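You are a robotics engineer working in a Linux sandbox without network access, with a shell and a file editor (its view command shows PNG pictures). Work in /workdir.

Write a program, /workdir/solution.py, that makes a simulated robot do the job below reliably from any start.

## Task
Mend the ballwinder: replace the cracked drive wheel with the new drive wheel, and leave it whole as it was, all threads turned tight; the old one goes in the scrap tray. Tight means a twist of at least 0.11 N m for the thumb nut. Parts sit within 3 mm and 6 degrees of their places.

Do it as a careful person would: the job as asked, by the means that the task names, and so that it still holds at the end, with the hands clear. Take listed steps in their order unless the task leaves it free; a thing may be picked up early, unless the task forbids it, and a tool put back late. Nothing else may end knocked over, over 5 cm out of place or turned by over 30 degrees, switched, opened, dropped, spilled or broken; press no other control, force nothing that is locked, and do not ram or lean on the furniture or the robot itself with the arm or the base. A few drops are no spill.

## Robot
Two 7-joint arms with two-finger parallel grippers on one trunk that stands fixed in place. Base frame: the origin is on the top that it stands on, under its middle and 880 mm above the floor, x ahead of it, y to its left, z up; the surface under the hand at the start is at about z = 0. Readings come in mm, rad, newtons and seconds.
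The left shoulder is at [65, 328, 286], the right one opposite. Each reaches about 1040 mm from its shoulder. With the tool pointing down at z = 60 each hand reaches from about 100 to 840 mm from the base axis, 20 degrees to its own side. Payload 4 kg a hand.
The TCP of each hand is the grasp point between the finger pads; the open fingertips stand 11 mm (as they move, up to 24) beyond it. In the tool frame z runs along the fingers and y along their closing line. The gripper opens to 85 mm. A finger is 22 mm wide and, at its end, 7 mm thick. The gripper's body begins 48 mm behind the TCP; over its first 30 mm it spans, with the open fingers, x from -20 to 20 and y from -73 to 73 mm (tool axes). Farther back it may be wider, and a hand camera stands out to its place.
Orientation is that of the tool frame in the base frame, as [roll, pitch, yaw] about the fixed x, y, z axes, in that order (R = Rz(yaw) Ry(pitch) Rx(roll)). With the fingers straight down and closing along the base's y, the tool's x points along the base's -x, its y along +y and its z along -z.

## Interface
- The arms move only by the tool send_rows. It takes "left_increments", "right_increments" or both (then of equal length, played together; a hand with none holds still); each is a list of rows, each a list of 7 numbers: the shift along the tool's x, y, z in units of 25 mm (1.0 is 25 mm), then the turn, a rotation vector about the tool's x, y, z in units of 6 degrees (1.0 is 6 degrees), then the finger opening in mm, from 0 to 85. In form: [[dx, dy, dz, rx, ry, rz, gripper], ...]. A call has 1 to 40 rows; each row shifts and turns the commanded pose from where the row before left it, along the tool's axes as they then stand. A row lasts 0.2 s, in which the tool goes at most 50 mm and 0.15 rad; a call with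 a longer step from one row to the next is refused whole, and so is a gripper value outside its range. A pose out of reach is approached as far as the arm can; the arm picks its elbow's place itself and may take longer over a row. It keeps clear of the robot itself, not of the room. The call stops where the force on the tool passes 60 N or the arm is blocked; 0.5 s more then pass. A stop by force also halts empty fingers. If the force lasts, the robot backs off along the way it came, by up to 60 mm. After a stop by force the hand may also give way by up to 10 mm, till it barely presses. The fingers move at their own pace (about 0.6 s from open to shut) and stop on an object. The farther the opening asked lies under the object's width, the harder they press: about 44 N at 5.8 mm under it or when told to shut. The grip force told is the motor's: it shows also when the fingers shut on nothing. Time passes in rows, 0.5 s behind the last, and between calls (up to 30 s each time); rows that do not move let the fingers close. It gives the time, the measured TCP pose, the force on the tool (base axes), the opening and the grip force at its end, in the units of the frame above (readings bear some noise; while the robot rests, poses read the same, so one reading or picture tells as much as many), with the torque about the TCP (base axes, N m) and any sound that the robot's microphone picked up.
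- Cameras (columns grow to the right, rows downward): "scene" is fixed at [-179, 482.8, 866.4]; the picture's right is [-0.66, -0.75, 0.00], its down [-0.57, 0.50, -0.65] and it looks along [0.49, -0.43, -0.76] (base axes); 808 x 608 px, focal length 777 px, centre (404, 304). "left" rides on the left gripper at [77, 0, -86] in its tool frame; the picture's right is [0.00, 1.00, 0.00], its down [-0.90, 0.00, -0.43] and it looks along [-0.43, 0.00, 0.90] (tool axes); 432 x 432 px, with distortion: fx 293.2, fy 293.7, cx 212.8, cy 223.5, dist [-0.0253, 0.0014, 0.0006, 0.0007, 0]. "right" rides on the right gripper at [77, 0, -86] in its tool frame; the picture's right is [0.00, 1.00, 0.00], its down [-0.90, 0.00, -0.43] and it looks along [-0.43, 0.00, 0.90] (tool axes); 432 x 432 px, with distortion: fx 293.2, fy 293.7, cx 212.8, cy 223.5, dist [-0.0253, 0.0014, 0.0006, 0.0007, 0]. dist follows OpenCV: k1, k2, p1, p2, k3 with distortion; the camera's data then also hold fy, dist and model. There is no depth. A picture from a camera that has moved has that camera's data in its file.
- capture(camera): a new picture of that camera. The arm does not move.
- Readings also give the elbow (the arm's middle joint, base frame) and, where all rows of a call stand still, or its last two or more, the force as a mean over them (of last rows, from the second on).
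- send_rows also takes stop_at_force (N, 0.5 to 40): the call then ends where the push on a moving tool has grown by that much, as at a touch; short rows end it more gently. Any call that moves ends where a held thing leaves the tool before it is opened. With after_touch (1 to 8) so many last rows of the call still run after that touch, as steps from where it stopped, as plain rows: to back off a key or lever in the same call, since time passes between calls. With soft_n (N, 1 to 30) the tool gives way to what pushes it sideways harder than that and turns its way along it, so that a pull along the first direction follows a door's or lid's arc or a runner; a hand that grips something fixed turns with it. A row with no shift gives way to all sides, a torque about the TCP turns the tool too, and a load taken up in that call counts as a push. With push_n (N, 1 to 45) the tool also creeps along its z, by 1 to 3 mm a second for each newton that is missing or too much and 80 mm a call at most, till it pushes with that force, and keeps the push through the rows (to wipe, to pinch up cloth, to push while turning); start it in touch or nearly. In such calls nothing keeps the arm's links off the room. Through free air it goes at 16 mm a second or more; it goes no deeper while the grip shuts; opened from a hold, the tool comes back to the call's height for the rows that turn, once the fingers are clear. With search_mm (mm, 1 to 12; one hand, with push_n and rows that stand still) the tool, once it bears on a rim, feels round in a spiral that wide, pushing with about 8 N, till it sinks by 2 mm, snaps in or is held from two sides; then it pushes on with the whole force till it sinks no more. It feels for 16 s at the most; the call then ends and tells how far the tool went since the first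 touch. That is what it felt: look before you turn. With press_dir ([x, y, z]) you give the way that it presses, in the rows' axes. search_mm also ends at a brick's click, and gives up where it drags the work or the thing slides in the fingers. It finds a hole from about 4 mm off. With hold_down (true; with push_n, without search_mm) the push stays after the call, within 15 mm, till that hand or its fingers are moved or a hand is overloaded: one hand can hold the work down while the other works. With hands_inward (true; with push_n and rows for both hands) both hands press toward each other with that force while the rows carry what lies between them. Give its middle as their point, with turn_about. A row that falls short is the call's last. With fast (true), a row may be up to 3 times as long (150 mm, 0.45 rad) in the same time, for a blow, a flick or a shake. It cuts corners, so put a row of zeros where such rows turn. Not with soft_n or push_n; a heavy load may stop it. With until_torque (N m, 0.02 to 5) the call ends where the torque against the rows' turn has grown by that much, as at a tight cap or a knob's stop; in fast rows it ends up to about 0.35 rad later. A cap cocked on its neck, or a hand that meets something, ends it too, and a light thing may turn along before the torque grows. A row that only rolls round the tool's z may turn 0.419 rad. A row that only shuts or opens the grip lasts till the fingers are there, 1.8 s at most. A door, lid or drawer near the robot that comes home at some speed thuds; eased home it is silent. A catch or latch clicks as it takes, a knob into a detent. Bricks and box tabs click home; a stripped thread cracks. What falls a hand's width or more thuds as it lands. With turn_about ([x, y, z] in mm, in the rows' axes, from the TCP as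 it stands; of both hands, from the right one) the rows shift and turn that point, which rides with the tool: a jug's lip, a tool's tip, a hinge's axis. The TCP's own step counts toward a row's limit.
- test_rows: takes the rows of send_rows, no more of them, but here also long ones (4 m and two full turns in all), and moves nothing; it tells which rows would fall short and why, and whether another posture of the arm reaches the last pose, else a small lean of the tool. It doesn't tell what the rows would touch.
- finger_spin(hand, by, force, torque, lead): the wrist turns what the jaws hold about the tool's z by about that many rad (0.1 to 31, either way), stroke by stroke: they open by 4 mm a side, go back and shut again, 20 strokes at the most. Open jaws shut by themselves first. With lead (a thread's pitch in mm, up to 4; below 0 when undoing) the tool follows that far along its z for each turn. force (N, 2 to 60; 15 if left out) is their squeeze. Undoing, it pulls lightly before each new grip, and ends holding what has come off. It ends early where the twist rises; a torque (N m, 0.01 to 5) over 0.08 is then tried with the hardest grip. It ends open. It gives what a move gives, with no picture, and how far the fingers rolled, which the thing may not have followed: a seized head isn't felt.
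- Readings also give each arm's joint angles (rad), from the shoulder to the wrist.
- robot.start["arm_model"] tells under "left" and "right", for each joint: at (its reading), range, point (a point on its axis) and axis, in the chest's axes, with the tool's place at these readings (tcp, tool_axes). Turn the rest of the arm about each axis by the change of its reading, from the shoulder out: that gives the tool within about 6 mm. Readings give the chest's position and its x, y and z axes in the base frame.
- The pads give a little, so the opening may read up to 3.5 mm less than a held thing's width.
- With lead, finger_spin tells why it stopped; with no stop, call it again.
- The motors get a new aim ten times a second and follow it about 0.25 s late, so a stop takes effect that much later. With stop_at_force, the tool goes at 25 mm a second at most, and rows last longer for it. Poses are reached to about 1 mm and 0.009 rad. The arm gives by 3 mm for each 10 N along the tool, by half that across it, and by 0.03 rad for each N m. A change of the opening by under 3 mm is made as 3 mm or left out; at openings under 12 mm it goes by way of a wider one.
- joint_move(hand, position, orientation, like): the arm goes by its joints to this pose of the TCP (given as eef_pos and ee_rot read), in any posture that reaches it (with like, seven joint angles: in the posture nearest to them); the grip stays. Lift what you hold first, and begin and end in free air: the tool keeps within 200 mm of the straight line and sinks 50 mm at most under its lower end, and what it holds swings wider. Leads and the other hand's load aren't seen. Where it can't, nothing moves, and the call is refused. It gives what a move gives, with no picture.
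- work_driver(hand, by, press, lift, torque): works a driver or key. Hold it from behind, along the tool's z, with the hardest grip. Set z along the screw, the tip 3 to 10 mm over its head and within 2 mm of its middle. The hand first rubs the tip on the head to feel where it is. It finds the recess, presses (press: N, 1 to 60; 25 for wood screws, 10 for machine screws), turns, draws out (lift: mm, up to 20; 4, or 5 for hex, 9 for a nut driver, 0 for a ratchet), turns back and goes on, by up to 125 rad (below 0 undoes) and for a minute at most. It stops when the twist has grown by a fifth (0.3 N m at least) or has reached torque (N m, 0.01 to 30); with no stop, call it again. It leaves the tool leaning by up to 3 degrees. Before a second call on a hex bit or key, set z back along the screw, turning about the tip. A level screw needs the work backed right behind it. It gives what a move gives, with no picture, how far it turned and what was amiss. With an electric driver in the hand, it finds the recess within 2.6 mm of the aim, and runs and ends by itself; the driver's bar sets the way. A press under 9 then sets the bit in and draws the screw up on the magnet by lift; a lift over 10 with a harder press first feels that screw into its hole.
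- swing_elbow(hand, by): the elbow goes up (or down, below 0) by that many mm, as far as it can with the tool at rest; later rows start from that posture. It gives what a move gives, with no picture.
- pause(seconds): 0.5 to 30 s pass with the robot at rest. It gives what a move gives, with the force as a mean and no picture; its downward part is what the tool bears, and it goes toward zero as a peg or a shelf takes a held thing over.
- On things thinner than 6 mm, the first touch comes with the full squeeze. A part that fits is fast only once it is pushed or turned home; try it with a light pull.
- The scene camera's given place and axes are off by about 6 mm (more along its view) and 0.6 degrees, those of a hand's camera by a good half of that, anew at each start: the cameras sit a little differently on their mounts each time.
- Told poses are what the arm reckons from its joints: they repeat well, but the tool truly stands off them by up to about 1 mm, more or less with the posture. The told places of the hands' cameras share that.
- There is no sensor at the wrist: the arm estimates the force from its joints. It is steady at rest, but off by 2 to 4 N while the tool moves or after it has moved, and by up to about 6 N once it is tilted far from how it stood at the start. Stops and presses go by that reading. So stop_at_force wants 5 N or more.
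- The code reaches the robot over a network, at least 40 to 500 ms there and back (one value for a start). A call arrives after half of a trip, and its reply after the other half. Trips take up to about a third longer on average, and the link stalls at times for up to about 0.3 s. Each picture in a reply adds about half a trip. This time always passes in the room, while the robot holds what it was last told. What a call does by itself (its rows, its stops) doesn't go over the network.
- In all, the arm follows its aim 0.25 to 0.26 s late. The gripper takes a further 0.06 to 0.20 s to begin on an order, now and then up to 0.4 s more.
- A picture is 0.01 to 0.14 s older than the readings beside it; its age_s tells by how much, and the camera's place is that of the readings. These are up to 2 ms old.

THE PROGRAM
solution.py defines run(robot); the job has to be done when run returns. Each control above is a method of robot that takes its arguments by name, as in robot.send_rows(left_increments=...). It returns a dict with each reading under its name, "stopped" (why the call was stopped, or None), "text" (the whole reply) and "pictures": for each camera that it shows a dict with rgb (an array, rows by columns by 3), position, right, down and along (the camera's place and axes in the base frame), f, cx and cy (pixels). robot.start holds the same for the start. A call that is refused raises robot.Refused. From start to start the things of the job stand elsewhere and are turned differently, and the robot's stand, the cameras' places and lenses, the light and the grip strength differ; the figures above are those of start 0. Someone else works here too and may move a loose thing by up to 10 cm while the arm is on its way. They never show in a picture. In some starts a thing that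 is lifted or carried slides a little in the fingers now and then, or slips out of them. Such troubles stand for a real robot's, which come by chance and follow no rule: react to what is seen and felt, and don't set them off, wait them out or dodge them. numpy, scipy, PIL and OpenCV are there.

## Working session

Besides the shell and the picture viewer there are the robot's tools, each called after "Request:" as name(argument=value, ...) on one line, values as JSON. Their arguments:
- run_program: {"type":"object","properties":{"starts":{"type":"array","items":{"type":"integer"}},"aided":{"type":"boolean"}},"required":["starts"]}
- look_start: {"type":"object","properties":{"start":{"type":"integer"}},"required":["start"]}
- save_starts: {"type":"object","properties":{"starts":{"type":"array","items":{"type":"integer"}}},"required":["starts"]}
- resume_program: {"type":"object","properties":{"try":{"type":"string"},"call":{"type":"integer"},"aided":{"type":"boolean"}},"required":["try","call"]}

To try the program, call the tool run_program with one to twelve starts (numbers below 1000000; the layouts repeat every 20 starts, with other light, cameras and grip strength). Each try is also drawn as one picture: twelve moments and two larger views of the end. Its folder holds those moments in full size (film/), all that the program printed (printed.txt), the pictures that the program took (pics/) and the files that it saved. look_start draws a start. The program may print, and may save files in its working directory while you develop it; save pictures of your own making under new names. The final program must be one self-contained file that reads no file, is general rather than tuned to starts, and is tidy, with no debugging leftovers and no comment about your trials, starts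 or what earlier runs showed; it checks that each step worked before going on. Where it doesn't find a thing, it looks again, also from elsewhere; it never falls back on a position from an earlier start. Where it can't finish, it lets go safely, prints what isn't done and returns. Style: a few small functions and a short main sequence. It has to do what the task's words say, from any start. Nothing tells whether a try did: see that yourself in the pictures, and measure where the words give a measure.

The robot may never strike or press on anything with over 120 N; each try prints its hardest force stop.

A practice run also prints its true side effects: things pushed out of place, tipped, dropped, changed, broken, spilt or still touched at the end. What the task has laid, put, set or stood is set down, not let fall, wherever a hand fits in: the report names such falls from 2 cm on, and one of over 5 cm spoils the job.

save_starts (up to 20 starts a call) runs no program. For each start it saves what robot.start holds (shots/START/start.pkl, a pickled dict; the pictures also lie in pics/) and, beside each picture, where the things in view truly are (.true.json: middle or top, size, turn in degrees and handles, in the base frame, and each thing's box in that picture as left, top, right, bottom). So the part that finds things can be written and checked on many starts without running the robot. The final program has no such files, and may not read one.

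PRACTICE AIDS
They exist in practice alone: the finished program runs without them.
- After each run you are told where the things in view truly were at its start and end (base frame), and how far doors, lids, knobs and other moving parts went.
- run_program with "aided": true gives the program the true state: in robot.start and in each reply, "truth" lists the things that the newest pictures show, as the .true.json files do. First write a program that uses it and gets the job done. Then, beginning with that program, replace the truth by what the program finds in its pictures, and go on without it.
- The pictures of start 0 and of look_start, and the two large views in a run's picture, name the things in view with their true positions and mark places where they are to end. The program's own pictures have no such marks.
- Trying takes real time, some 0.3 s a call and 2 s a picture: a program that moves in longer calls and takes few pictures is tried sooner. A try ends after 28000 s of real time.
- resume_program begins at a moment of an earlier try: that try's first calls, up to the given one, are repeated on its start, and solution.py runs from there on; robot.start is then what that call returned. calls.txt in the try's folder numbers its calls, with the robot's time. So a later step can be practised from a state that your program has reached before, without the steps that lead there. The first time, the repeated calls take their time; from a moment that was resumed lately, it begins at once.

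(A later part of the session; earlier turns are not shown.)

```bash
cd /workdir && sed -n 820,1202p solution.py
```

```text
def grips_from_above(hand, thing, destination):
    """Grips for a standing part, the handiest first. A wheel near the shoulder is taken leaning away."""

    def grip(yaw, tilt):
        pinch = np.add(thing.pinch, (0, 0, 11 * np.sin(np.radians(abs(tilt)))))
        fingertips = thing.pose @ pointing_down(pinch, yaw - yaw_of(thing.pose), tilt)
        return Grip(fingertips @ pose((0, 0, -FINGERTIP)), thing.width)

    yaws, tilts = easy_yaw(hand) + np.array(sorted(range(-100, 101, 10), key=abs)), (0, 20, -20)
    if thing.repeat:
        yaws = yaw_of(thing.pose) + np.arange(0, 360, thing.repeat)
        yaws = sorted(yaws, key=lambda yaw: abs(wrapped(yaw - easy_yaw(hand))))[:1]
    elif is_wheel(hand, thing):
        nearest = min(hand.bearing(thing.pose)[1], hand.bearing(destination)[1])
        yaws = hand.bearing(thing.pose)[0] + hand.sign * np.array([45, 25, 65])
        tilts = [np.clip((275 - nearest) / 4, 0, 28)]
    return [grip(yaw, tilt) for tilt in tilts for yaw in yaws]


def grips_from_the_side(hand, thing):
    """Grips for a toppled part. The first leans toward its top, so that it can be stood up."""

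    def grip(place, turn, width, flip, tilt):
        x, y, z = apply(thing.pose, place)
        pinch = x, y, max(z - 8, thing.bottom(thing.pose) + 4.5)
        fingertips = pointing_down(pinch, thing.heading + turn + flip, tilt)
        return Grip(fingertips @ pose((tilt / 5, 0, -FINGERTIP)), width)

    plain = [grip(*neck, flip, tilt) for tilt in (0, 25) for neck in thing.necks for flip in (180, 0)]
    return [one for one in [grip(*thing.necks[0], 180, -30)] + plain if hand.manages(one.tool)] or plain


def best_grip(hand, thing, destination):
    """The first grip that has room and has not been blocked before, or else the one nearest to that."""
    grips = grips_from_the_side(hand, thing) if thing.toppled else grips_from_above(hand, thing, destination)
    points = np.array([apply(tool, hand_points(width + PLAY)) for tool, width in grips])
    overlaps = np.maximum(hand.bench.overlap(points, 4, thing), hand.bench.trespass(points))
    failures = [sum(apart(tool, other) < 12 and np.linalg.norm(turn_between(tool, other)) < 18
                    for other in hand.blocked) for tool, _ in grips]
    return grips[int(np.argmin(np.maximum(overlaps, 0) + 15 * np.array(failures)))]


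def reach_for(hand, thing, destination):
    """Bring the open fingers round the thing, going by fresh pictures of it."""
    grasp, hand.span = best_grip(hand, thing, destination)
    expected, hand.opening = thing.pose, hand.span + PLAY
    hand.travel(shifted(grasp, z=thing.clearance))
    if not glimpse(hand, thing, hand.look()):
        raise Mishap(f"the {thing.name} was not where it had been")
    aimed, grasp = thing.pose, thing.pose @ inverse(expected) @ grasp
    hand.move(shifted(grasp, z=hand.tool[2, 3] - grasp[2, 3]))
    if hand.move(grasp, stride=10, stop_at_force=9):
        hand.blocked.append(grasp)
        raise Mishap(f"the fingers met something on their way down to the {thing.name}")
    hand.settle(grasp)
    if not glimpse(hand, thing, hand.look()) or apart(aimed, thing.pose) > 3:
        raise Mishap(f"the {thing.name} is not between the fingers")


def take_hold(hand, thing):
    """Note how the gripped thing sits in the fingers, which have centred it."""
    if not hand.holding:
        raise Mishap(f"the fingers missed the {thing.name}")
    hold = inverse(hand.tool) @ thing.pose
    off_middle = 0 if thing.toppled else apply(hold, thing.pinch)[1]
    hand.load, hand.hold = thing, shifted(hold, y=-off_middle)
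    hand.first_view = hand.look()


def check_grip(hand):
    if not hand.holding:
        raise Mishap(f"the {hand.load.name} slipped out of the fingers")


def follow_slide(hand, view):
    """See whether the load has sunk or swung in the fingers, and bring the hold up to date."""
    thing = hand.load
    check_grip(hand)
    if likeness(hand.first_view, view, thing.shape, hand.hold) < 0.3:
        hold, share = search_fingers(view, thing.shape, hand.hold)
        seen = hand.tool @ hold
        if share > 0.55:
            thing.pose = seen if tilt_of(seen) > ASKEW else shifted(thing.pose, z=seen[2, 3] - thing.pose[2, 3])
            hand.hold, hand.first_view = inverse(hand.tool) @ thing.pose, view


def draw_up(hand):
    """Draw the load straight up: off the spindle or the post, or clear of the board."""
    bench, thing = hand.bench, hand.load
    height = max(BOARD + POST_TOP + 12 - thing.bottom(thing.pose), 5) if thing.raised else 20
    if hand.rise(height, stride=5, stop_at_force=22 if thing is bench.cone else 14):
        raise Mishap(f"the {thing.name} did not come up with the fingers")
    check_grip(hand)


def pick_up(hand, thing, destination):
    if thing is hand.bench.nut and hand.bench.on_winder(thing):
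        undo_nut(hand)
    else:
        reach_for(hand, thing, destination)
        hand.fingers(0)
    take_hold(hand, thing)
    draw_up(hand)


def tool_for(hand, where):
    """The tool pose that puts the load there. A round thing gets the turn that suits the arm."""
    thing, tool = hand.load, where @ inverse(hand.hold)
    wanted = hand.bearing(where)[0] + hand.sign * 45 if is_wheel(hand, thing) else easy_yaw(hand)
    turn = 0 if thing.repeat else wrapped(wanted + 180 - yaw_of(tool))
    return where @ upright(yaw=turn) @ inverse(hand.hold)


def release(hand, where):
    """Open the fingers, draw them up, and see that the thing has stayed there."""
    thing, hand.load = hand.load, None
    thing.pose = upright(*where[:3, 3], yaw_of(thing.pose))
    hand.fingers(hand.span + PLAY)
    hand.rise(thing.clearance)
    if not glimpse(hand, thing, hand.look()):
        raise Mishap(f"the {thing.name} is not seen where it was let go")


def set_aside(hand):
    """Set the load down: the cracked wheel in the tray, any other part on a free place of the board."""
    bench, thing = hand.bench, hand.load
    in_tray = thing is bench.old_wheel
    where = shifted(bench.tray.pose, z=TRAY_FLOOR) if in_tray else bench.free_place(thing)
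    hand.travel(tool_for(hand, shifted(where, z=35)))
    view = hand.look()
    follow_slide(hand, view)
    if in_tray:
        if not glimpse(hand, bench.tray, view):
            bench.tray.pose = find(hand, bench.tray, bench.tray.pose)
        where = shifted(bench.tray.pose, z=TRAY_FLOOR)
    hand.travel(tool_for(hand, shifted(where, z=35)))
    touched = hand.move(tool_for(hand, shifted(where, z=-12)), stride=5, stop_at_force=6)
    check_grip(hand)
    if not touched or thing.pose[2, 3] > where[2, 3] + (14 if in_tray else 25):
        raise Mishap(f"the {thing.name} did not come to stand where it should")
    release(hand, where)


def let_go(hand):
    """Lower whatever is still held until it bears on something, open the fingers and draw them up."""
    if hand.load and hand.holding:
        hand.rise(BOARD - 15 - hand.load.bottom(hand.load.pose), stride=5, stop_at_force=6)
    hand.load = None
    hand.fingers(max(hand.opening, hand.span + PLAY))
    hand.rise(max(0, 200 - hand.tool[2, 3]), stride=20)


def tip_up(hand, thing):
    """Set a toppled part down so near upright that it stands up; if the grip rules that out, lay it handier."""
    place = hand.bench.board @ upright(120, -145)
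    pick_up(hand, thing, place)
    tool = pointing_down(place[:3, 3], easy_yaw(hand), min(180 - tilt_of(hand.hold), 45))
    if tilt_of(tool @ hand.hold) > tilt_of(thing.pose) - 55:
        tool = nudged(hand.tool, np.r_[place[:3, 3] - hand.tool[:3, 3], 0, 0, -80 - thing.heading])
    hand.travel(shifted(tool, z=BOARD + 30 - thing.bottom(tool @ hand.hold)))
    let_go(hand)
    hand.unwind()


def lower_onto_seat(hand, height, slack):
    """Thread the load over the spindle or the post, down to that height above its seat, within the slack."""
    bench, thing = hand.bench, hand.load
    seat = bench.seat_of(thing)
    hand.travel(tool_for(hand, shifted(seat, z=POST_TOP + 25 - thing.seat[2, 3])))
    view = hand.look()
    follow_slide(hand, view)
    if tilt_of(thing.pose) > ASKEW:
        raise Mishap(f"the {thing.name} has swung in the fingers")
    check_base(bench, view)
    above = tool_for(hand, shifted(seat, z=POST_TOP + 6 - thing.seat[2, 3]))
    if not hand.move(above, stride=5, stop_at_force=7):
        hand.settle(above)
        hand.rise(seat[2, 3] + height - 5 - thing.pose[2, 3], stride=5, stop_at_force=7)
    check_grip(hand)
    if thing.pose[2, 3] > seat[2, 3] + height + slack:
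        hand.send([grip_row(0)] * 5, push_n=10, search_mm=4, press_dir=(-hand.tool[2, :3]).tolist())
    if thing.pose[2, 3] > seat[2, 3] + height + slack:
        raise Mishap(f"the {thing.name} does not go down onto its seat")


def seated(bench, thing):
    seat = bench.seat_of(thing)
    turned = abs(wrapped(yaw_of(thing.pose) - yaw_of(seat))) if thing is bench.crank else 0
    return apart(thing.pose, seat) < 2.5 and turned < 4


def mount(hand, thing):
    """Put a part on its seat; the cone is pressed home."""
    bench = hand.bench
    pick_up(hand, thing, bench.seat_of(thing))
    hand.heard = ""
    lower_onto_seat(hand, 0, 7)
    if thing is bench.cone:
        hand.send([grip_row(0)] * 12, push_n=32)
        hand.rise(3)
        if "snap" not in hand.heard:
            raise Mishap("the cone did not snap home")
    release(hand, bench.seat_of(thing))
    if not seated(bench, thing):
        raise Mishap(f"the {thing.name} does not sit as it should")


def take_off(hand, thing):
    """Take a part off the winder, or from where it fell, and lay it aside."""
    pick_up(hand, thing, hand.bench.free_place(thing))
    set_aside(hand)


def scrap(hand, wheel):
    """Put the cracked wheel in the scrap tray."""
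    tray = hand.bench.tray
    if tray.pose is None:
        tray.pose = find(hand, tray, hand.bench.board @ upright(-280, -100))
    if apart(wheel.pose, tray.pose) > 30:
        pick_up(hand, wheel, tray.pose)
        set_aside(hand)


# ---------------------------------------------------------------- the thumb nut

STROKE = 96     # the fingers swing this far between the crank's knob and the cone
THREAD = 6.3    # how high above its seat the nut leaves the thread
NUT_GAP = 36    # the opening in which the fingers swing back round the nut
TWIST = 0.3     # N m: ends a stroke; well over the 0.11 asked for, and over the noise of the reading


def roll(angle, opening, step=24):
    """Rows that turn the tool about its own axis; above 0 they tighten. Shut fingers follow the thread."""
    count = int(np.ceil(abs(angle) / step))
    advance = 0 if opening else angle / 360 * PITCH
    return [[0, 0, advance / count / 25, 0, 0, angle / count / 6, opening]] * count


def stroke_start(bench, way, height):
    """The tool pose round the nut from which a stroke begins; way is 1 to tighten and -1 to undo."""
    behind = yaw_of(bench.base.pose) + 180
    middle = behind + wrapped(yaw_of(bench.seat_of(bench.crank)) - behind) / 2
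    x, y, z = apply(bench.seat_of(bench.nut), bench.nut.pinch)
    return pointing_down((x, y, z + np.clip(height, 0, THREAD) + FINGERTIP), middle + way * STROKE / 2)


def undo_nut(hand):
    """Unscrew the nut until it follows a light pull; it ends in the fingers."""
    bench, nut = hand.bench, hand.bench.nut
    stroke = [grip_row(0)] + roll(-STROKE, 0) + [grip_row(NUT_GAP)] + roll(STROKE, NUT_GAP)
    height = nut.pose[2, 3] - bench.seat_of(nut)[2, 3]
    start, hand.opening, hand.span = stroke_start(bench, -1, height), NUT_GAP, nut.width
    hand.travel(shifted(start, z=45))
    check_base(bench, hand.look())
    if hand.move(start, stride=10, stop_at_force=9):
        raise Mishap("the fingers met something on their way down to the thumb nut")
    for _ in range(12):
        hand.settle(start)
        hand.send(stroke * 4)
        height += 4 * STROKE / 360 * PITCH
        start = stroke_start(bench, -1, height)
        hand.fingers(0)
        if not hand.holding:
            raise Mishap("the fingers missed the thumb nut")
        before = hand.tool[2, 3]
        hand.rise(5, stride=2)
        if hand.tool[2, 3] - before > 2.2:
            nut.pose = shifted(bench.seat_of(nut), z=THREAD + hand.tool[2, 3] - before)
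            return
        hand.send([[0, 0, 5 / 25, 0, 0, 0, 0]])
        hand.fingers(NUT_GAP)
    raise Stuck("the thumb nut does not come off")


def screw_down(hand):
    """Turn the nut until it ends three strokes of four; returns how far it has gone down by then."""
    depth, stops = 0, []
    hand.fingers(NUT_GAP)
    hand.move(stroke_start(hand.bench, 1, THREAD))
    while sum(stops[-4:]) < 3:
        if len(stops) >= 40:
            raise Mishap("the thumb nut does not get tight")
        hand.settle(stroke_start(hand.bench, 1, THREAD - depth))
        hand.fingers(0)
        start = hand.tool
        stopped = hand.send(roll(STROKE, 0), until_torque=TWIST)
        stops.append("torque" in (stopped or ""))
        angle = np.clip(turn_between(start, hand.tool)[2], 1, STROKE) if stopped else STROKE
        depth += angle / 360 * PITCH
        hand.send([grip_row(NUT_GAP)] + roll(-angle, NUT_GAP))
    return depth


def fit_nut(hand, nut):
    """Set the nut on the end of the thread and screw it tight."""
    bench = hand.bench
    if not bench.on_winder(nut) and not seated(bench, bench.crank):
        persist(mount, hand, bench.crank)
    pick_up(hand, nut, bench.seat_of(nut))
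    lower_onto_seat(hand, THREAD, 3)
    hand.load = None
    if screw_down(hand) < THREAD - 1.5:
        raise Mishap("the thumb nut binds before it is down")
    nut.pose = bench.seat_of(nut)
    hand.rise(nut.clearance)
    if not glimpse(hand, nut, hand.look()) or apart(nut.pose, bench.seat_of(nut)) > 3:
        raise Mishap("the thumb nut is not seen on its seat")


# ---------------------------------------------------------------- the job

def inspect(hand, _):
    """Look the winder over, and leave the hand clear above it."""
    bench = hand.bench
    views = survey(hand)
    hand.rise(60)
    for thing in (bench.new_wheel, bench.bridge, bench.cone, bench.crank, bench.nut):
        thing.pose, share = fit_pose(views, thing.shape, bench.seat_of(thing), bench.around(thing))
        if share < SURE or not seated(bench, thing):
            print(f"Not sure that the {thing.name} sits as it should.")


def step_back(hand, _):
    """Make room for the other hand."""
    hand.travel(pointing_down((345, 390 * hand.sign + 60, 320), easy_yaw(hand)))


def empty_hand(hand):
    """Lay aside a part that is still held from above; else just let go."""
    if hand.load and hand.holding and tilt_of(hand.hold) > 120:
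        draw_up(hand)
        set_aside(hand)
    else:
        let_go(hand)


def take_stock(hand, thing):
    """Find the winder and a part anew, and set the part straight if it has fallen."""
    measure_again(hand, thing)
    thing.pose = find_part(hand, thing)
    if thing.toppled:
        tip_up(hand, thing)
        raise Mishap(f"the {thing.name} had toppled")
    if tilt_of(thing.pose) >= ASKEW or (thing.raised and not hand.bench.on_winder(thing)):
        take_off(hand, thing)


def persist(step, hand, thing):
    """Carry out a step; after a mishap empty the hand, find the thing anew and begin the step again."""
    for attempt in range(10):
        try:
            if attempt:
                empty_hand(hand)
            if attempt and thing:
                take_stock(hand, thing)
            return step(hand, thing)
        except Mishap as mishap:
            print(f"Once more: {mishap}.")
    raise Stuck("that step failed again and again")


def run(robot):
    bench = Bench()
    left = Hand(robot, bench, "left", pointing_down((340, 450, 330), 70, 20), [-0.4, 0.2, 0, 1.6, 0, 1.3, 2.2])
    right = Hand(robot, bench, "right", pointing_down((280, 0, 340), -90, 25), [1.0, 0.3, 0, 1.5, 0, 1.3, 0.6])
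    left.unwind()
    right.unwind()
    steps = [(measure_winder, right, None),
             *[(take_off, right, part) for part in (bench.nut, bench.crank, bench.cone, bench.bridge)],
             (scrap, right, bench.old_wheel), (step_back, right, None), (measure_new_wheel, left, None),
             (mount, left, bench.new_wheel), (step_back, left, None),
             *[(mount, right, part) for part in (bench.bridge, bench.cone, bench.crank)],
             (fit_nut, right, bench.nut), (inspect, right, None)]
    for number, (step, hand, thing) in enumerate(steps):
        try:
            persist(step, hand, thing)
        except (Stuck, robot.Refused) as trouble:
            let_go(hand)
            left_over = [f"{step.__name__} ({thing.name})" for step, _, thing in steps[number:] if thing]
            print(f"Stopped: {trouble}. Not done: {', '.join(left_over) or 'the last look'}.")
            return
    print("The new wheel is in, the winder is whole and the cracked wheel lies in the scrap tray.")
```

```bash
cd /workdir && sed -n 95,150p runs/030_start316/calls.txt | cut -c1-260; ls runs/030_start316/pics | tail -40; cat res.py; cat build.sh; cat src/y_drop.py src/z_dev.py
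```

```text
95 216.2 s capture
96 218.4 s send_rows
97 220.8 s send_rows
98 222.0 s send_rows
99 223.4 s send_rows
100 223.7 s capture
101 226.3 s send_rows
102 226.6 s capture
103 227.8 s send_rows
104 230.9 s send_rows
105 231.9 s send_rows
106 232.2 s capture
107 234.3 s send_rows
108 234.6 s capture
109 237.5 s send_rows
110 239.0 s send_rows
111 240.4 s send_rows
112 242.0 s send_rows
113 245.6 s send_rows
114 245.9 s capture
115 249.2 s send_rows
116 249.5 s capture
117 252.8 s send_rows
118 253.1 s capture
119 256.4 s send_rows
120 256.6 s capture
121 280.6 s send_rows
122 280.9 s capture
123 284.9 s send_rows
124 285.1 s capture
125 287.9 s send_rows
126 288.2 s capture
127 309.8 s send_rows
128 310.1 s capture
129 314.4 s send_rows
130 314.7 s capture
131 317.6 s send_rows
132 317.9 s capture
133 339.5 s send_rows
134 339.7 s capture
135 342.8 s send_rows
136 343.1 s capture
137 365.4 s send_rows
138 365.7 s capture
139 369.9 s send_rows
140 370.2 s capture
141 373.3 s send_rows
142 373.6 s capture
143 397.6 s send_rows
144 398.6 s send_rows
116_right.json
116_right.png
121_right.json
121_right.png
124_right.json
124_right.png
128_right.json
128_right.png
130_right.json
130_right.png
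137_right.json
137_right.png
139_right.json
139_right.png
142_right.json
142_right.png
144_right.json
144_right.png
147_right.json
147_right.png
149_right.json
149_right.png
151_right.json
151_right.png
154_right.json
154_right.png
156_right.json
156_right.png
158_right.json
158_right.png
161_right.json
161_right.png
163_right.json
163_right.png
166_right.json
166_right.png
168_right.json
168_right.png
170_right.json
170_right.png
# usage: res.py RUN VIEW "steps expression"   -> solution.py that goes on from that picture with the state it had
import sys,pickle,glob,numpy as np
run,n,steps=sys.argv[1],int(sys.argv[2]),sys.argv[3]
d=pickle.load(open('runs/%s/v%03d.pkl'%(run,n),'rb')); d0=pickle.load(open('runs/%s/v005.pkl'%run,'rb'))
src=''.join(open(f).read() for f in sorted(glob.glob('src/[a-f]_*.py'))+['src/z_dev.py'])
src+='''
POSES=%r; FIRST=%r; MOUNT=%r
def _run(robot):
    pics = {}
    for side in ("left", "right"): pics[side] = robot.capture(camera=side)["pictures"][side]
    robot.start = dict(robot.pause(seconds=0.5), pictures=pics)
    bench = Bench()
    left = Hand(robot, bench, "left", pointing_down((340, 450, 330), 70, 20), [-0.4, 0.2, 0, 1.6, 0, 1.3, 2.2])
    right = Hand(robot, bench, "right", pointing_down((280, 0, 340), -90, 25), [1.0, 0.3, 0, 1.5, 0, 1.3, 0.6])
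    right.mount.correction[:] = MOUNT
    for t in bench.things: t.pose = None if POSES[t.name] is None else np.array(POSES[t.name])
    bench.board = np.array(FIRST["base"]); bench.crank.seat = inverse(bench.board) @ np.array(FIRST["crank"])
    steps = %s
    first = [True]
    def wrapped_step(hand, thing):
        if first.pop() if first else False: raise Mishap("resumed")
        return steps[0][0](hand, thing)
    persist(wrapped_step, *steps[0][1:])
    for step in steps[1:]: persist(*step)
    right.rise(100); right.look(); print("Not stuck")
'''%({k:None if v is None else v.tolist() for k,v in d['poses'].items()},{k:d0['poses'][k].tolist() for k in ('base','crank')},d['mount'].tolist(),steps)
open('solution.py','w').write(src); print(d['time'],d['load'])
#!/bin/bash
cd /workdir
if [ "$1" = final ]; then cat src/[a-f]_*.py > solution.py
elif [ "$1" = drop ]; then cat src/[a-f]_*.py src/y_drop.py src/z_dev.py > solution.py
else cat src/[a-f]_*.py src/z_dev.py > solution.py; fi
python3 -m py_compile solution.py && wc -l solution.py


# ================= development only: drop things on purpose
import random
DROPS = {"todo": None}
PLANS = {(307, 340): [("crank", 0), ("thumb nut", 1, "far")],
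         (266, 378): [("cone", 0, "far"), ("crank", 1, "far")],
         (348, 255): [("thumb nut", 0, "far"), ("cone", 1, "far")],
         (275, 257): [("bridge", 0), ("new wheel", 1, "far"), ("cracked wheel", 0, "far"), ("bridge", 1, "far")]}
def drop(hand, key):
    log("   >> DROP", key, hand.load.pose[:3, 3])
    hand.send([grip_row(hand.load.width + 8), grip_row(hand.load.width + 8), grip_row(hand.load.width + 8), grip_row(0)])
_draw_up = draw_up
def draw_up(hand):
    if DROPS["todo"] is None:
        c = [t for t in hand.robot.start["truth"] if t["name"] == "drive wheel"][0]["centre"]
        DROPS["todo"] = list(min(PLANS.items(), key=lambda kv: np.hypot(kv[0][0] - c[0], kv[0][1] - c[1]))[1])
    key = (hand.load.name, int(not hand.bench.on_winder(hand.load)))
    straight = tilt_of(hand.load.pose) < 5
    _draw_up(hand)
    if key in DROPS["todo"] and straight:
        DROPS["todo"].remove(key)
        hand.rise(random.uniform(0, 15), stride=5)
        drop(hand, key)
        check_grip(hand)
    elif key + ("far",) in DROPS["todo"] and straight and (hand.bench.on_winder(hand.load) or hand.bench.new_wheel.pose is not None):
        DROPS["todo"].remove(key + ("far",))
        seat = hand.bench.seat_of(hand.load)
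        a = random.uniform(-1.2, 0.3); r = random.uniform(15, 70)
        if hand.load is hand.bench.cone: a = random.uniform(-0.3, 0.3); r = random.uniform(55, 75)
        hand.travel(tool_for(hand, shifted(seat, r * np.cos(a), r * np.sin(a), 150 - seat[2, 3])))
        drop(hand, key)
        check_grip(hand)


# ================= development only
import functools, pickle, traceback
np.set_printoptions(precision=1, suppress=True, linewidth=200)
TN = {"base": "ballwinder base", "scrap tray": "scrap tray", "cracked wheel": "cracked drive wheel", "new wheel": "drive wheel",
      "bridge": "winder bridge", "cone": "winder cone", "crank": "winder crank", "thumb nut": "thumb nut"}
CEN = {"base": (35, 0, 59.5), "scrap tray": (0, 0, 13), "cracked wheel": (0, 0, 13), "new wheel": (0, 0, 13), "bridge": (0, 0, 5),
       "cone": (0, 0, 45), "crank": (16.8, 0, 25), "thumb nut": (0, 0, 11.5)}
DEV = dict(n=0, truth={}, log=open("log.txt", "w"))
_print = print
def log(*a):
    _print(*a, file=DEV["log"], flush=True)
def err(thing, where=None):
    t = DEV["truth"].get(TN[thing.name]); where = thing.pose if where is None else where
    if t is None or where is None: return "?"
    e = apply(where, CEN[thing.name]) - t["centre"]
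    y = " yaw%+.1f" % ((yaw_of(where) - t["yaw"] + thing.repeat / 4) % (min(thing.repeat, 180)) - thing.repeat / 4) if thing.repeat else ""
    return "err%s%s%s" % (e, y, " TILT%d" % t["tilt"] if t["tilt"] > 2 else "")
def _look(self):
    r = self.robot.capture(camera=self.side)
    view = View(r["pictures"][self.side], self.tool, float(self.read("gripper_width")), self.mount)
    DEV["truth"] = {t["name"]: t for t in r.get("truth", []) if "centre" in t}
    DEV["n"] += 1
    pickle.dump(dict(self.reading, pictures=r["pictures"], truth=r.get("truth", []), mount=self.mount.correction.copy(), told=self.mount.told,
                     poses={t.name: t.pose for t in self.bench.things}, load=self.load and self.load.name), open("v%03d.pkl" % DEV["n"], "wb"))
    return view
Hand.look = _look
def wrap(name, after):
    f = globals()[name]
    @functools.wraps(f)
    def g(*a, **k):
        r = f(*a, **k)
        log("%5.0f v%03d %s" % (a[0].reading["time"], DEV["n"], name), *after(r, *a, **k))
        return r
    globals()[name] = g
_fit_pose = fit_pose
def fit_pose(*a, **k):
    r = _fit_pose(*a, **k); DEV["share"] = r[1]; return r
wrap("glimpse", lambda r, h, t, v: (t.name, "%.2f" % DEV["share"], err(t)))
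wrap("find", lambda r, h, t, *a: (t.name, err(t, r)))
wrap("empty_hand", lambda r, h: ())
wrap("measure_again", lambda r, h, t: (">> base", err(h.bench.base), "crank", err(h.bench.crank)))
wrap("find_part", lambda r, h, t: (">> found", t.name, r[:3, 3], "tilt %.0f" % tilt_of(r), err(t, r)))
_let_go = let_go
def let_go(h):
    if h.load and h.holding: log("   >> let go", h.load.name, "tilt %.0f" % tilt_of(h.load.pose), h.read("joint angles"), h.read("elbow"))
    _let_go(h)
wrap("calibrate", lambda r, h, v, ts: (np.round(h.mount.correction * (1, 1, 1, 10, 10, 10), 1), err(ts[0])))
wrap("measure_winder", lambda r, h, _: (err(h.bench.crank),))
wrap("inspect", lambda r, h, _: [err(t) for t in h.bench.things[3:]])
wrap("follow_slide", lambda r, h, v: ("SLID", h.load.name, err(h.load), "tilt %.0f" % tilt_of(h.load.pose)) if h.first_view is v else ())
wrap("take_hold", lambda r, h, t: (t.name, err(t, h.tool @ h.hold), "w", h.read("gripper_width"), h.read("gripper_force")))
wrap("lower_onto_seat", lambda r, h, d, sl: ("base", err(h.bench.base), "end", h.load.pose[:3, 3] - h.bench.seat_of(h.load)[:3, 3], h.read("contact_force")))
wrap("screw_down", lambda r, h: ("%.2f" % r, h.read("joint angles")))
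_likeness = likeness
def likeness(a, b, shape, hold):
    r = _likeness(a, b, shape, hold)
    t = [t for t in DEV["bench"].things if t.shape is shape][0]
    log("      v%03d likeness %.2f" % (DEV["n"], r), t.name, err(t)); return r
_init = Bench.__init__
def init(self): _init(self); DEV["bench"] = self
Bench.__init__ = init
_empty = empty_hand
def empty_hand(h):
    h.look(); t = DEV["thing"] or h.bench.base; tr = DEV["truth"].get(TN[t.name])
    log("   !!", t.name, "believed", t.pose is not None and t.pose[:3, 3], "tool", h.tool[:3, 3], "w", h.read("gripper_width"), "true", tr and (tr["centre"], tr["yaw"], tr["tilt"], tr["foot_top_z"]))
    _empty(h)
_persist = persist
def persist(step, h, t):
    DEV["thing"] = t; return _persist(step, h, t)
_send = Hand.send
def send(self, rows, **o):
    r = _send(self, rows, **o)
    t = [l for l in self.reading["text"].splitlines() if "heard" in l or "short" in l or "left the" in l]
    if t or (r and "as much as was asked" not in r): log("%5.0f     send" % self.reading["time"], t, r and r.split(";")[0][:110], self.load and self.load.pose[:3, 3])
    return r
Hand.send = send
_run = run
def run(robot):
    try: _run(robot)
    except Exception:
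        log(traceback.format_exc()); _print(traceback.format_exc().splitlines()[-1])
    for n, t in DEV["truth"].items():
        if n in TN.values(): log("END", n, t["centre"], t["yaw"], t["tilt"], t["foot_top_z"])
def print(*a):
    log("   >>", *a)
    if "Once more" in str(a[0]) or "Not " in str(a[0]) or "Error" in str(a[0]) or "Stuck" in str(a[0]) or "Mishap" in str(a[0]): _print(*a)
```

```bash
cd /workdir && sed -n 60,125p runs/030_start317/calls.txt | cut -c1-260; ls runs/030_start317/pics | head -150 | grep png | tr '\n' ' '
```

```text
60 194.7 s send_rows
61 195.2 s capture
62 197.0 s send_rows
63 200.0 s send_rows
64 200.6 s capture
65 202.5 s send_rows
66 205.4 s send_rows
67 206.8 s send_rows
68 208.1 s send_rows
69 208.7 s capture
70 211.4 s send_rows
71 211.9 s capture
72 213.4 s send_rows
73 216.9 s send_rows
74 218.0 s send_rows
75 218.6 s capture
76 220.5 s send_rows
77 221.0 s capture
78 223.8 s send_rows
79 226.3 s send_rows
80 226.8 s capture
81 230.8 s send_rows
82 232.7 s send_rows
83 235.6 s send_rows
84 237.4 s send_rows
85 239.0 s send_rows
86 240.9 s send_rows
87 242.1 s send_rows
88 243.4 s send_rows
89 244.6 s send_rows
90 245.8 s send_rows
91 247.0 s send_rows
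92 248.2 s send_rows
93 249.4 s send_rows
94 250.6 s send_rows
95 254.4 s send_rows
96 254.8 s capture
97 258.5 s send_rows
98 259.0 s capture
99 262.6 s send_rows
100 263.1 s capture
101 266.7 s send_rows
102 267.2 s capture
103 300.2 s send_rows
104 300.8 s capture
105 307.2 s send_rows
106 307.7 s capture
107 314.6 s send_rows
108 315.1 s capture
109 316.6 s send_rows
110 320.2 s send_rows
111 321.4 s send_rows
112 321.9 s capture
113 323.9 s send_rows
114 324.4 s capture
115 326.6 s send_rows
116 328.2 s send_rows
117 328.7 s capture
118 331.1 s send_rows
119 333.9 s send_rows
120 335.4 s send_rows
121 336.8 s send_rows
122 337.3 s capture
123 340.3 s send_rows
124 341.0 s capture
125 342.7 s send_rows
000_left.png 000_right.png 000_scene.png 010_right.png 013_right.png 015_right.png 018_right.png 021_right.png 079_right.png 082_right.png 088_right.png 090_right.png 095_right.png 097_right.png 101_right.png 119_right.png 121_right.png 123_right.png 125_right.png 128_right.png 130_right.png 132_right.png 137_right.png 139_right.png 142_right.png 148_right.png 150_right.png 156_right.png 159_right.png 162_right.png 167_right.png 169_right.png 173_right.png 175_right.png 178_right.png 184_right.png 186_right.png 188_right.png 195_right.png 197_right.png 200_right.png 205_right.png 209_left.png 211_left.png 213_left.png 215_left.png 217_left.png 222_left.png 224_left.png 226_left.png 228_left.png 230_left.png 233_left.png 235_left.png 239_left.png 241_left.png 244_left.png 253_left.png 256_right.png 262_right.png 264_right.png 268_right.png 275_right.png 277_right.png 283_right.png 286_right.png 289_right.png 294_right.png 299_right.png 302_right.png 304_right.png 306_right.png 308_right.png 311_right.png 313_right.png 
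```

```bash
cd /workdir && cat > mont.py <<'E'
import sys,glob,cv2,numpy as np
run,a,b,out=sys.argv[1],int(sys.argv[2]),int(sys.argv[3]),sys.argv[4]
cols=int(sys.argv[5]) if len(sys.argv)>5 else 4
fs=[f for f in sorted(glob.glob('runs/%s/pics/*.png'%run)) if a<=int(f.split('/')[-1][:3])<=b and 'scene' not in f]
ims=[]
for f in fs:
    im=cv2.imread(f); cv2.putText(im,f.split('/')[-1][:-4],(4,18),0,0.6,(0,255,255),2); ims.append(im)
while len(ims)%cols: ims.append(0*ims[0])
cv2.imwrite(out,np.vstack([np.hstack(ims[i:i+cols]) for i in range(0,len(ims),cols)]))
E
python3 mont.py 030_start316 121 158 m316.png; python3 mont.py 030_start317 88 142 m317a.png; python3 mont.py 030_start317 256 313 m317b.png; cat runs/030_start316/pics/137_right.json; head -5 runs/030_start316/calls.txt
```

```text
{"position": [194.3, 33.8, 302.8], "right": [0.1726, 0.985, -0.0022], "down": [0.8904, -0.1551, 0.428], "along": [0.4213, -0.0758, -0.9038], "f": 293.2, "cx": 212.8, "cy": 223.5, "fy": 293.7, "dist": [-0.0253, 0.0014, 0.0006, 0.0007, 0], "model": "radial", "age_s": 0.085}1 1.1 s send_rows
2 6.0 s joint_move
3 7.2 s send_rows
4 8.4 s send_rows
5 13.6 s joint_move
```

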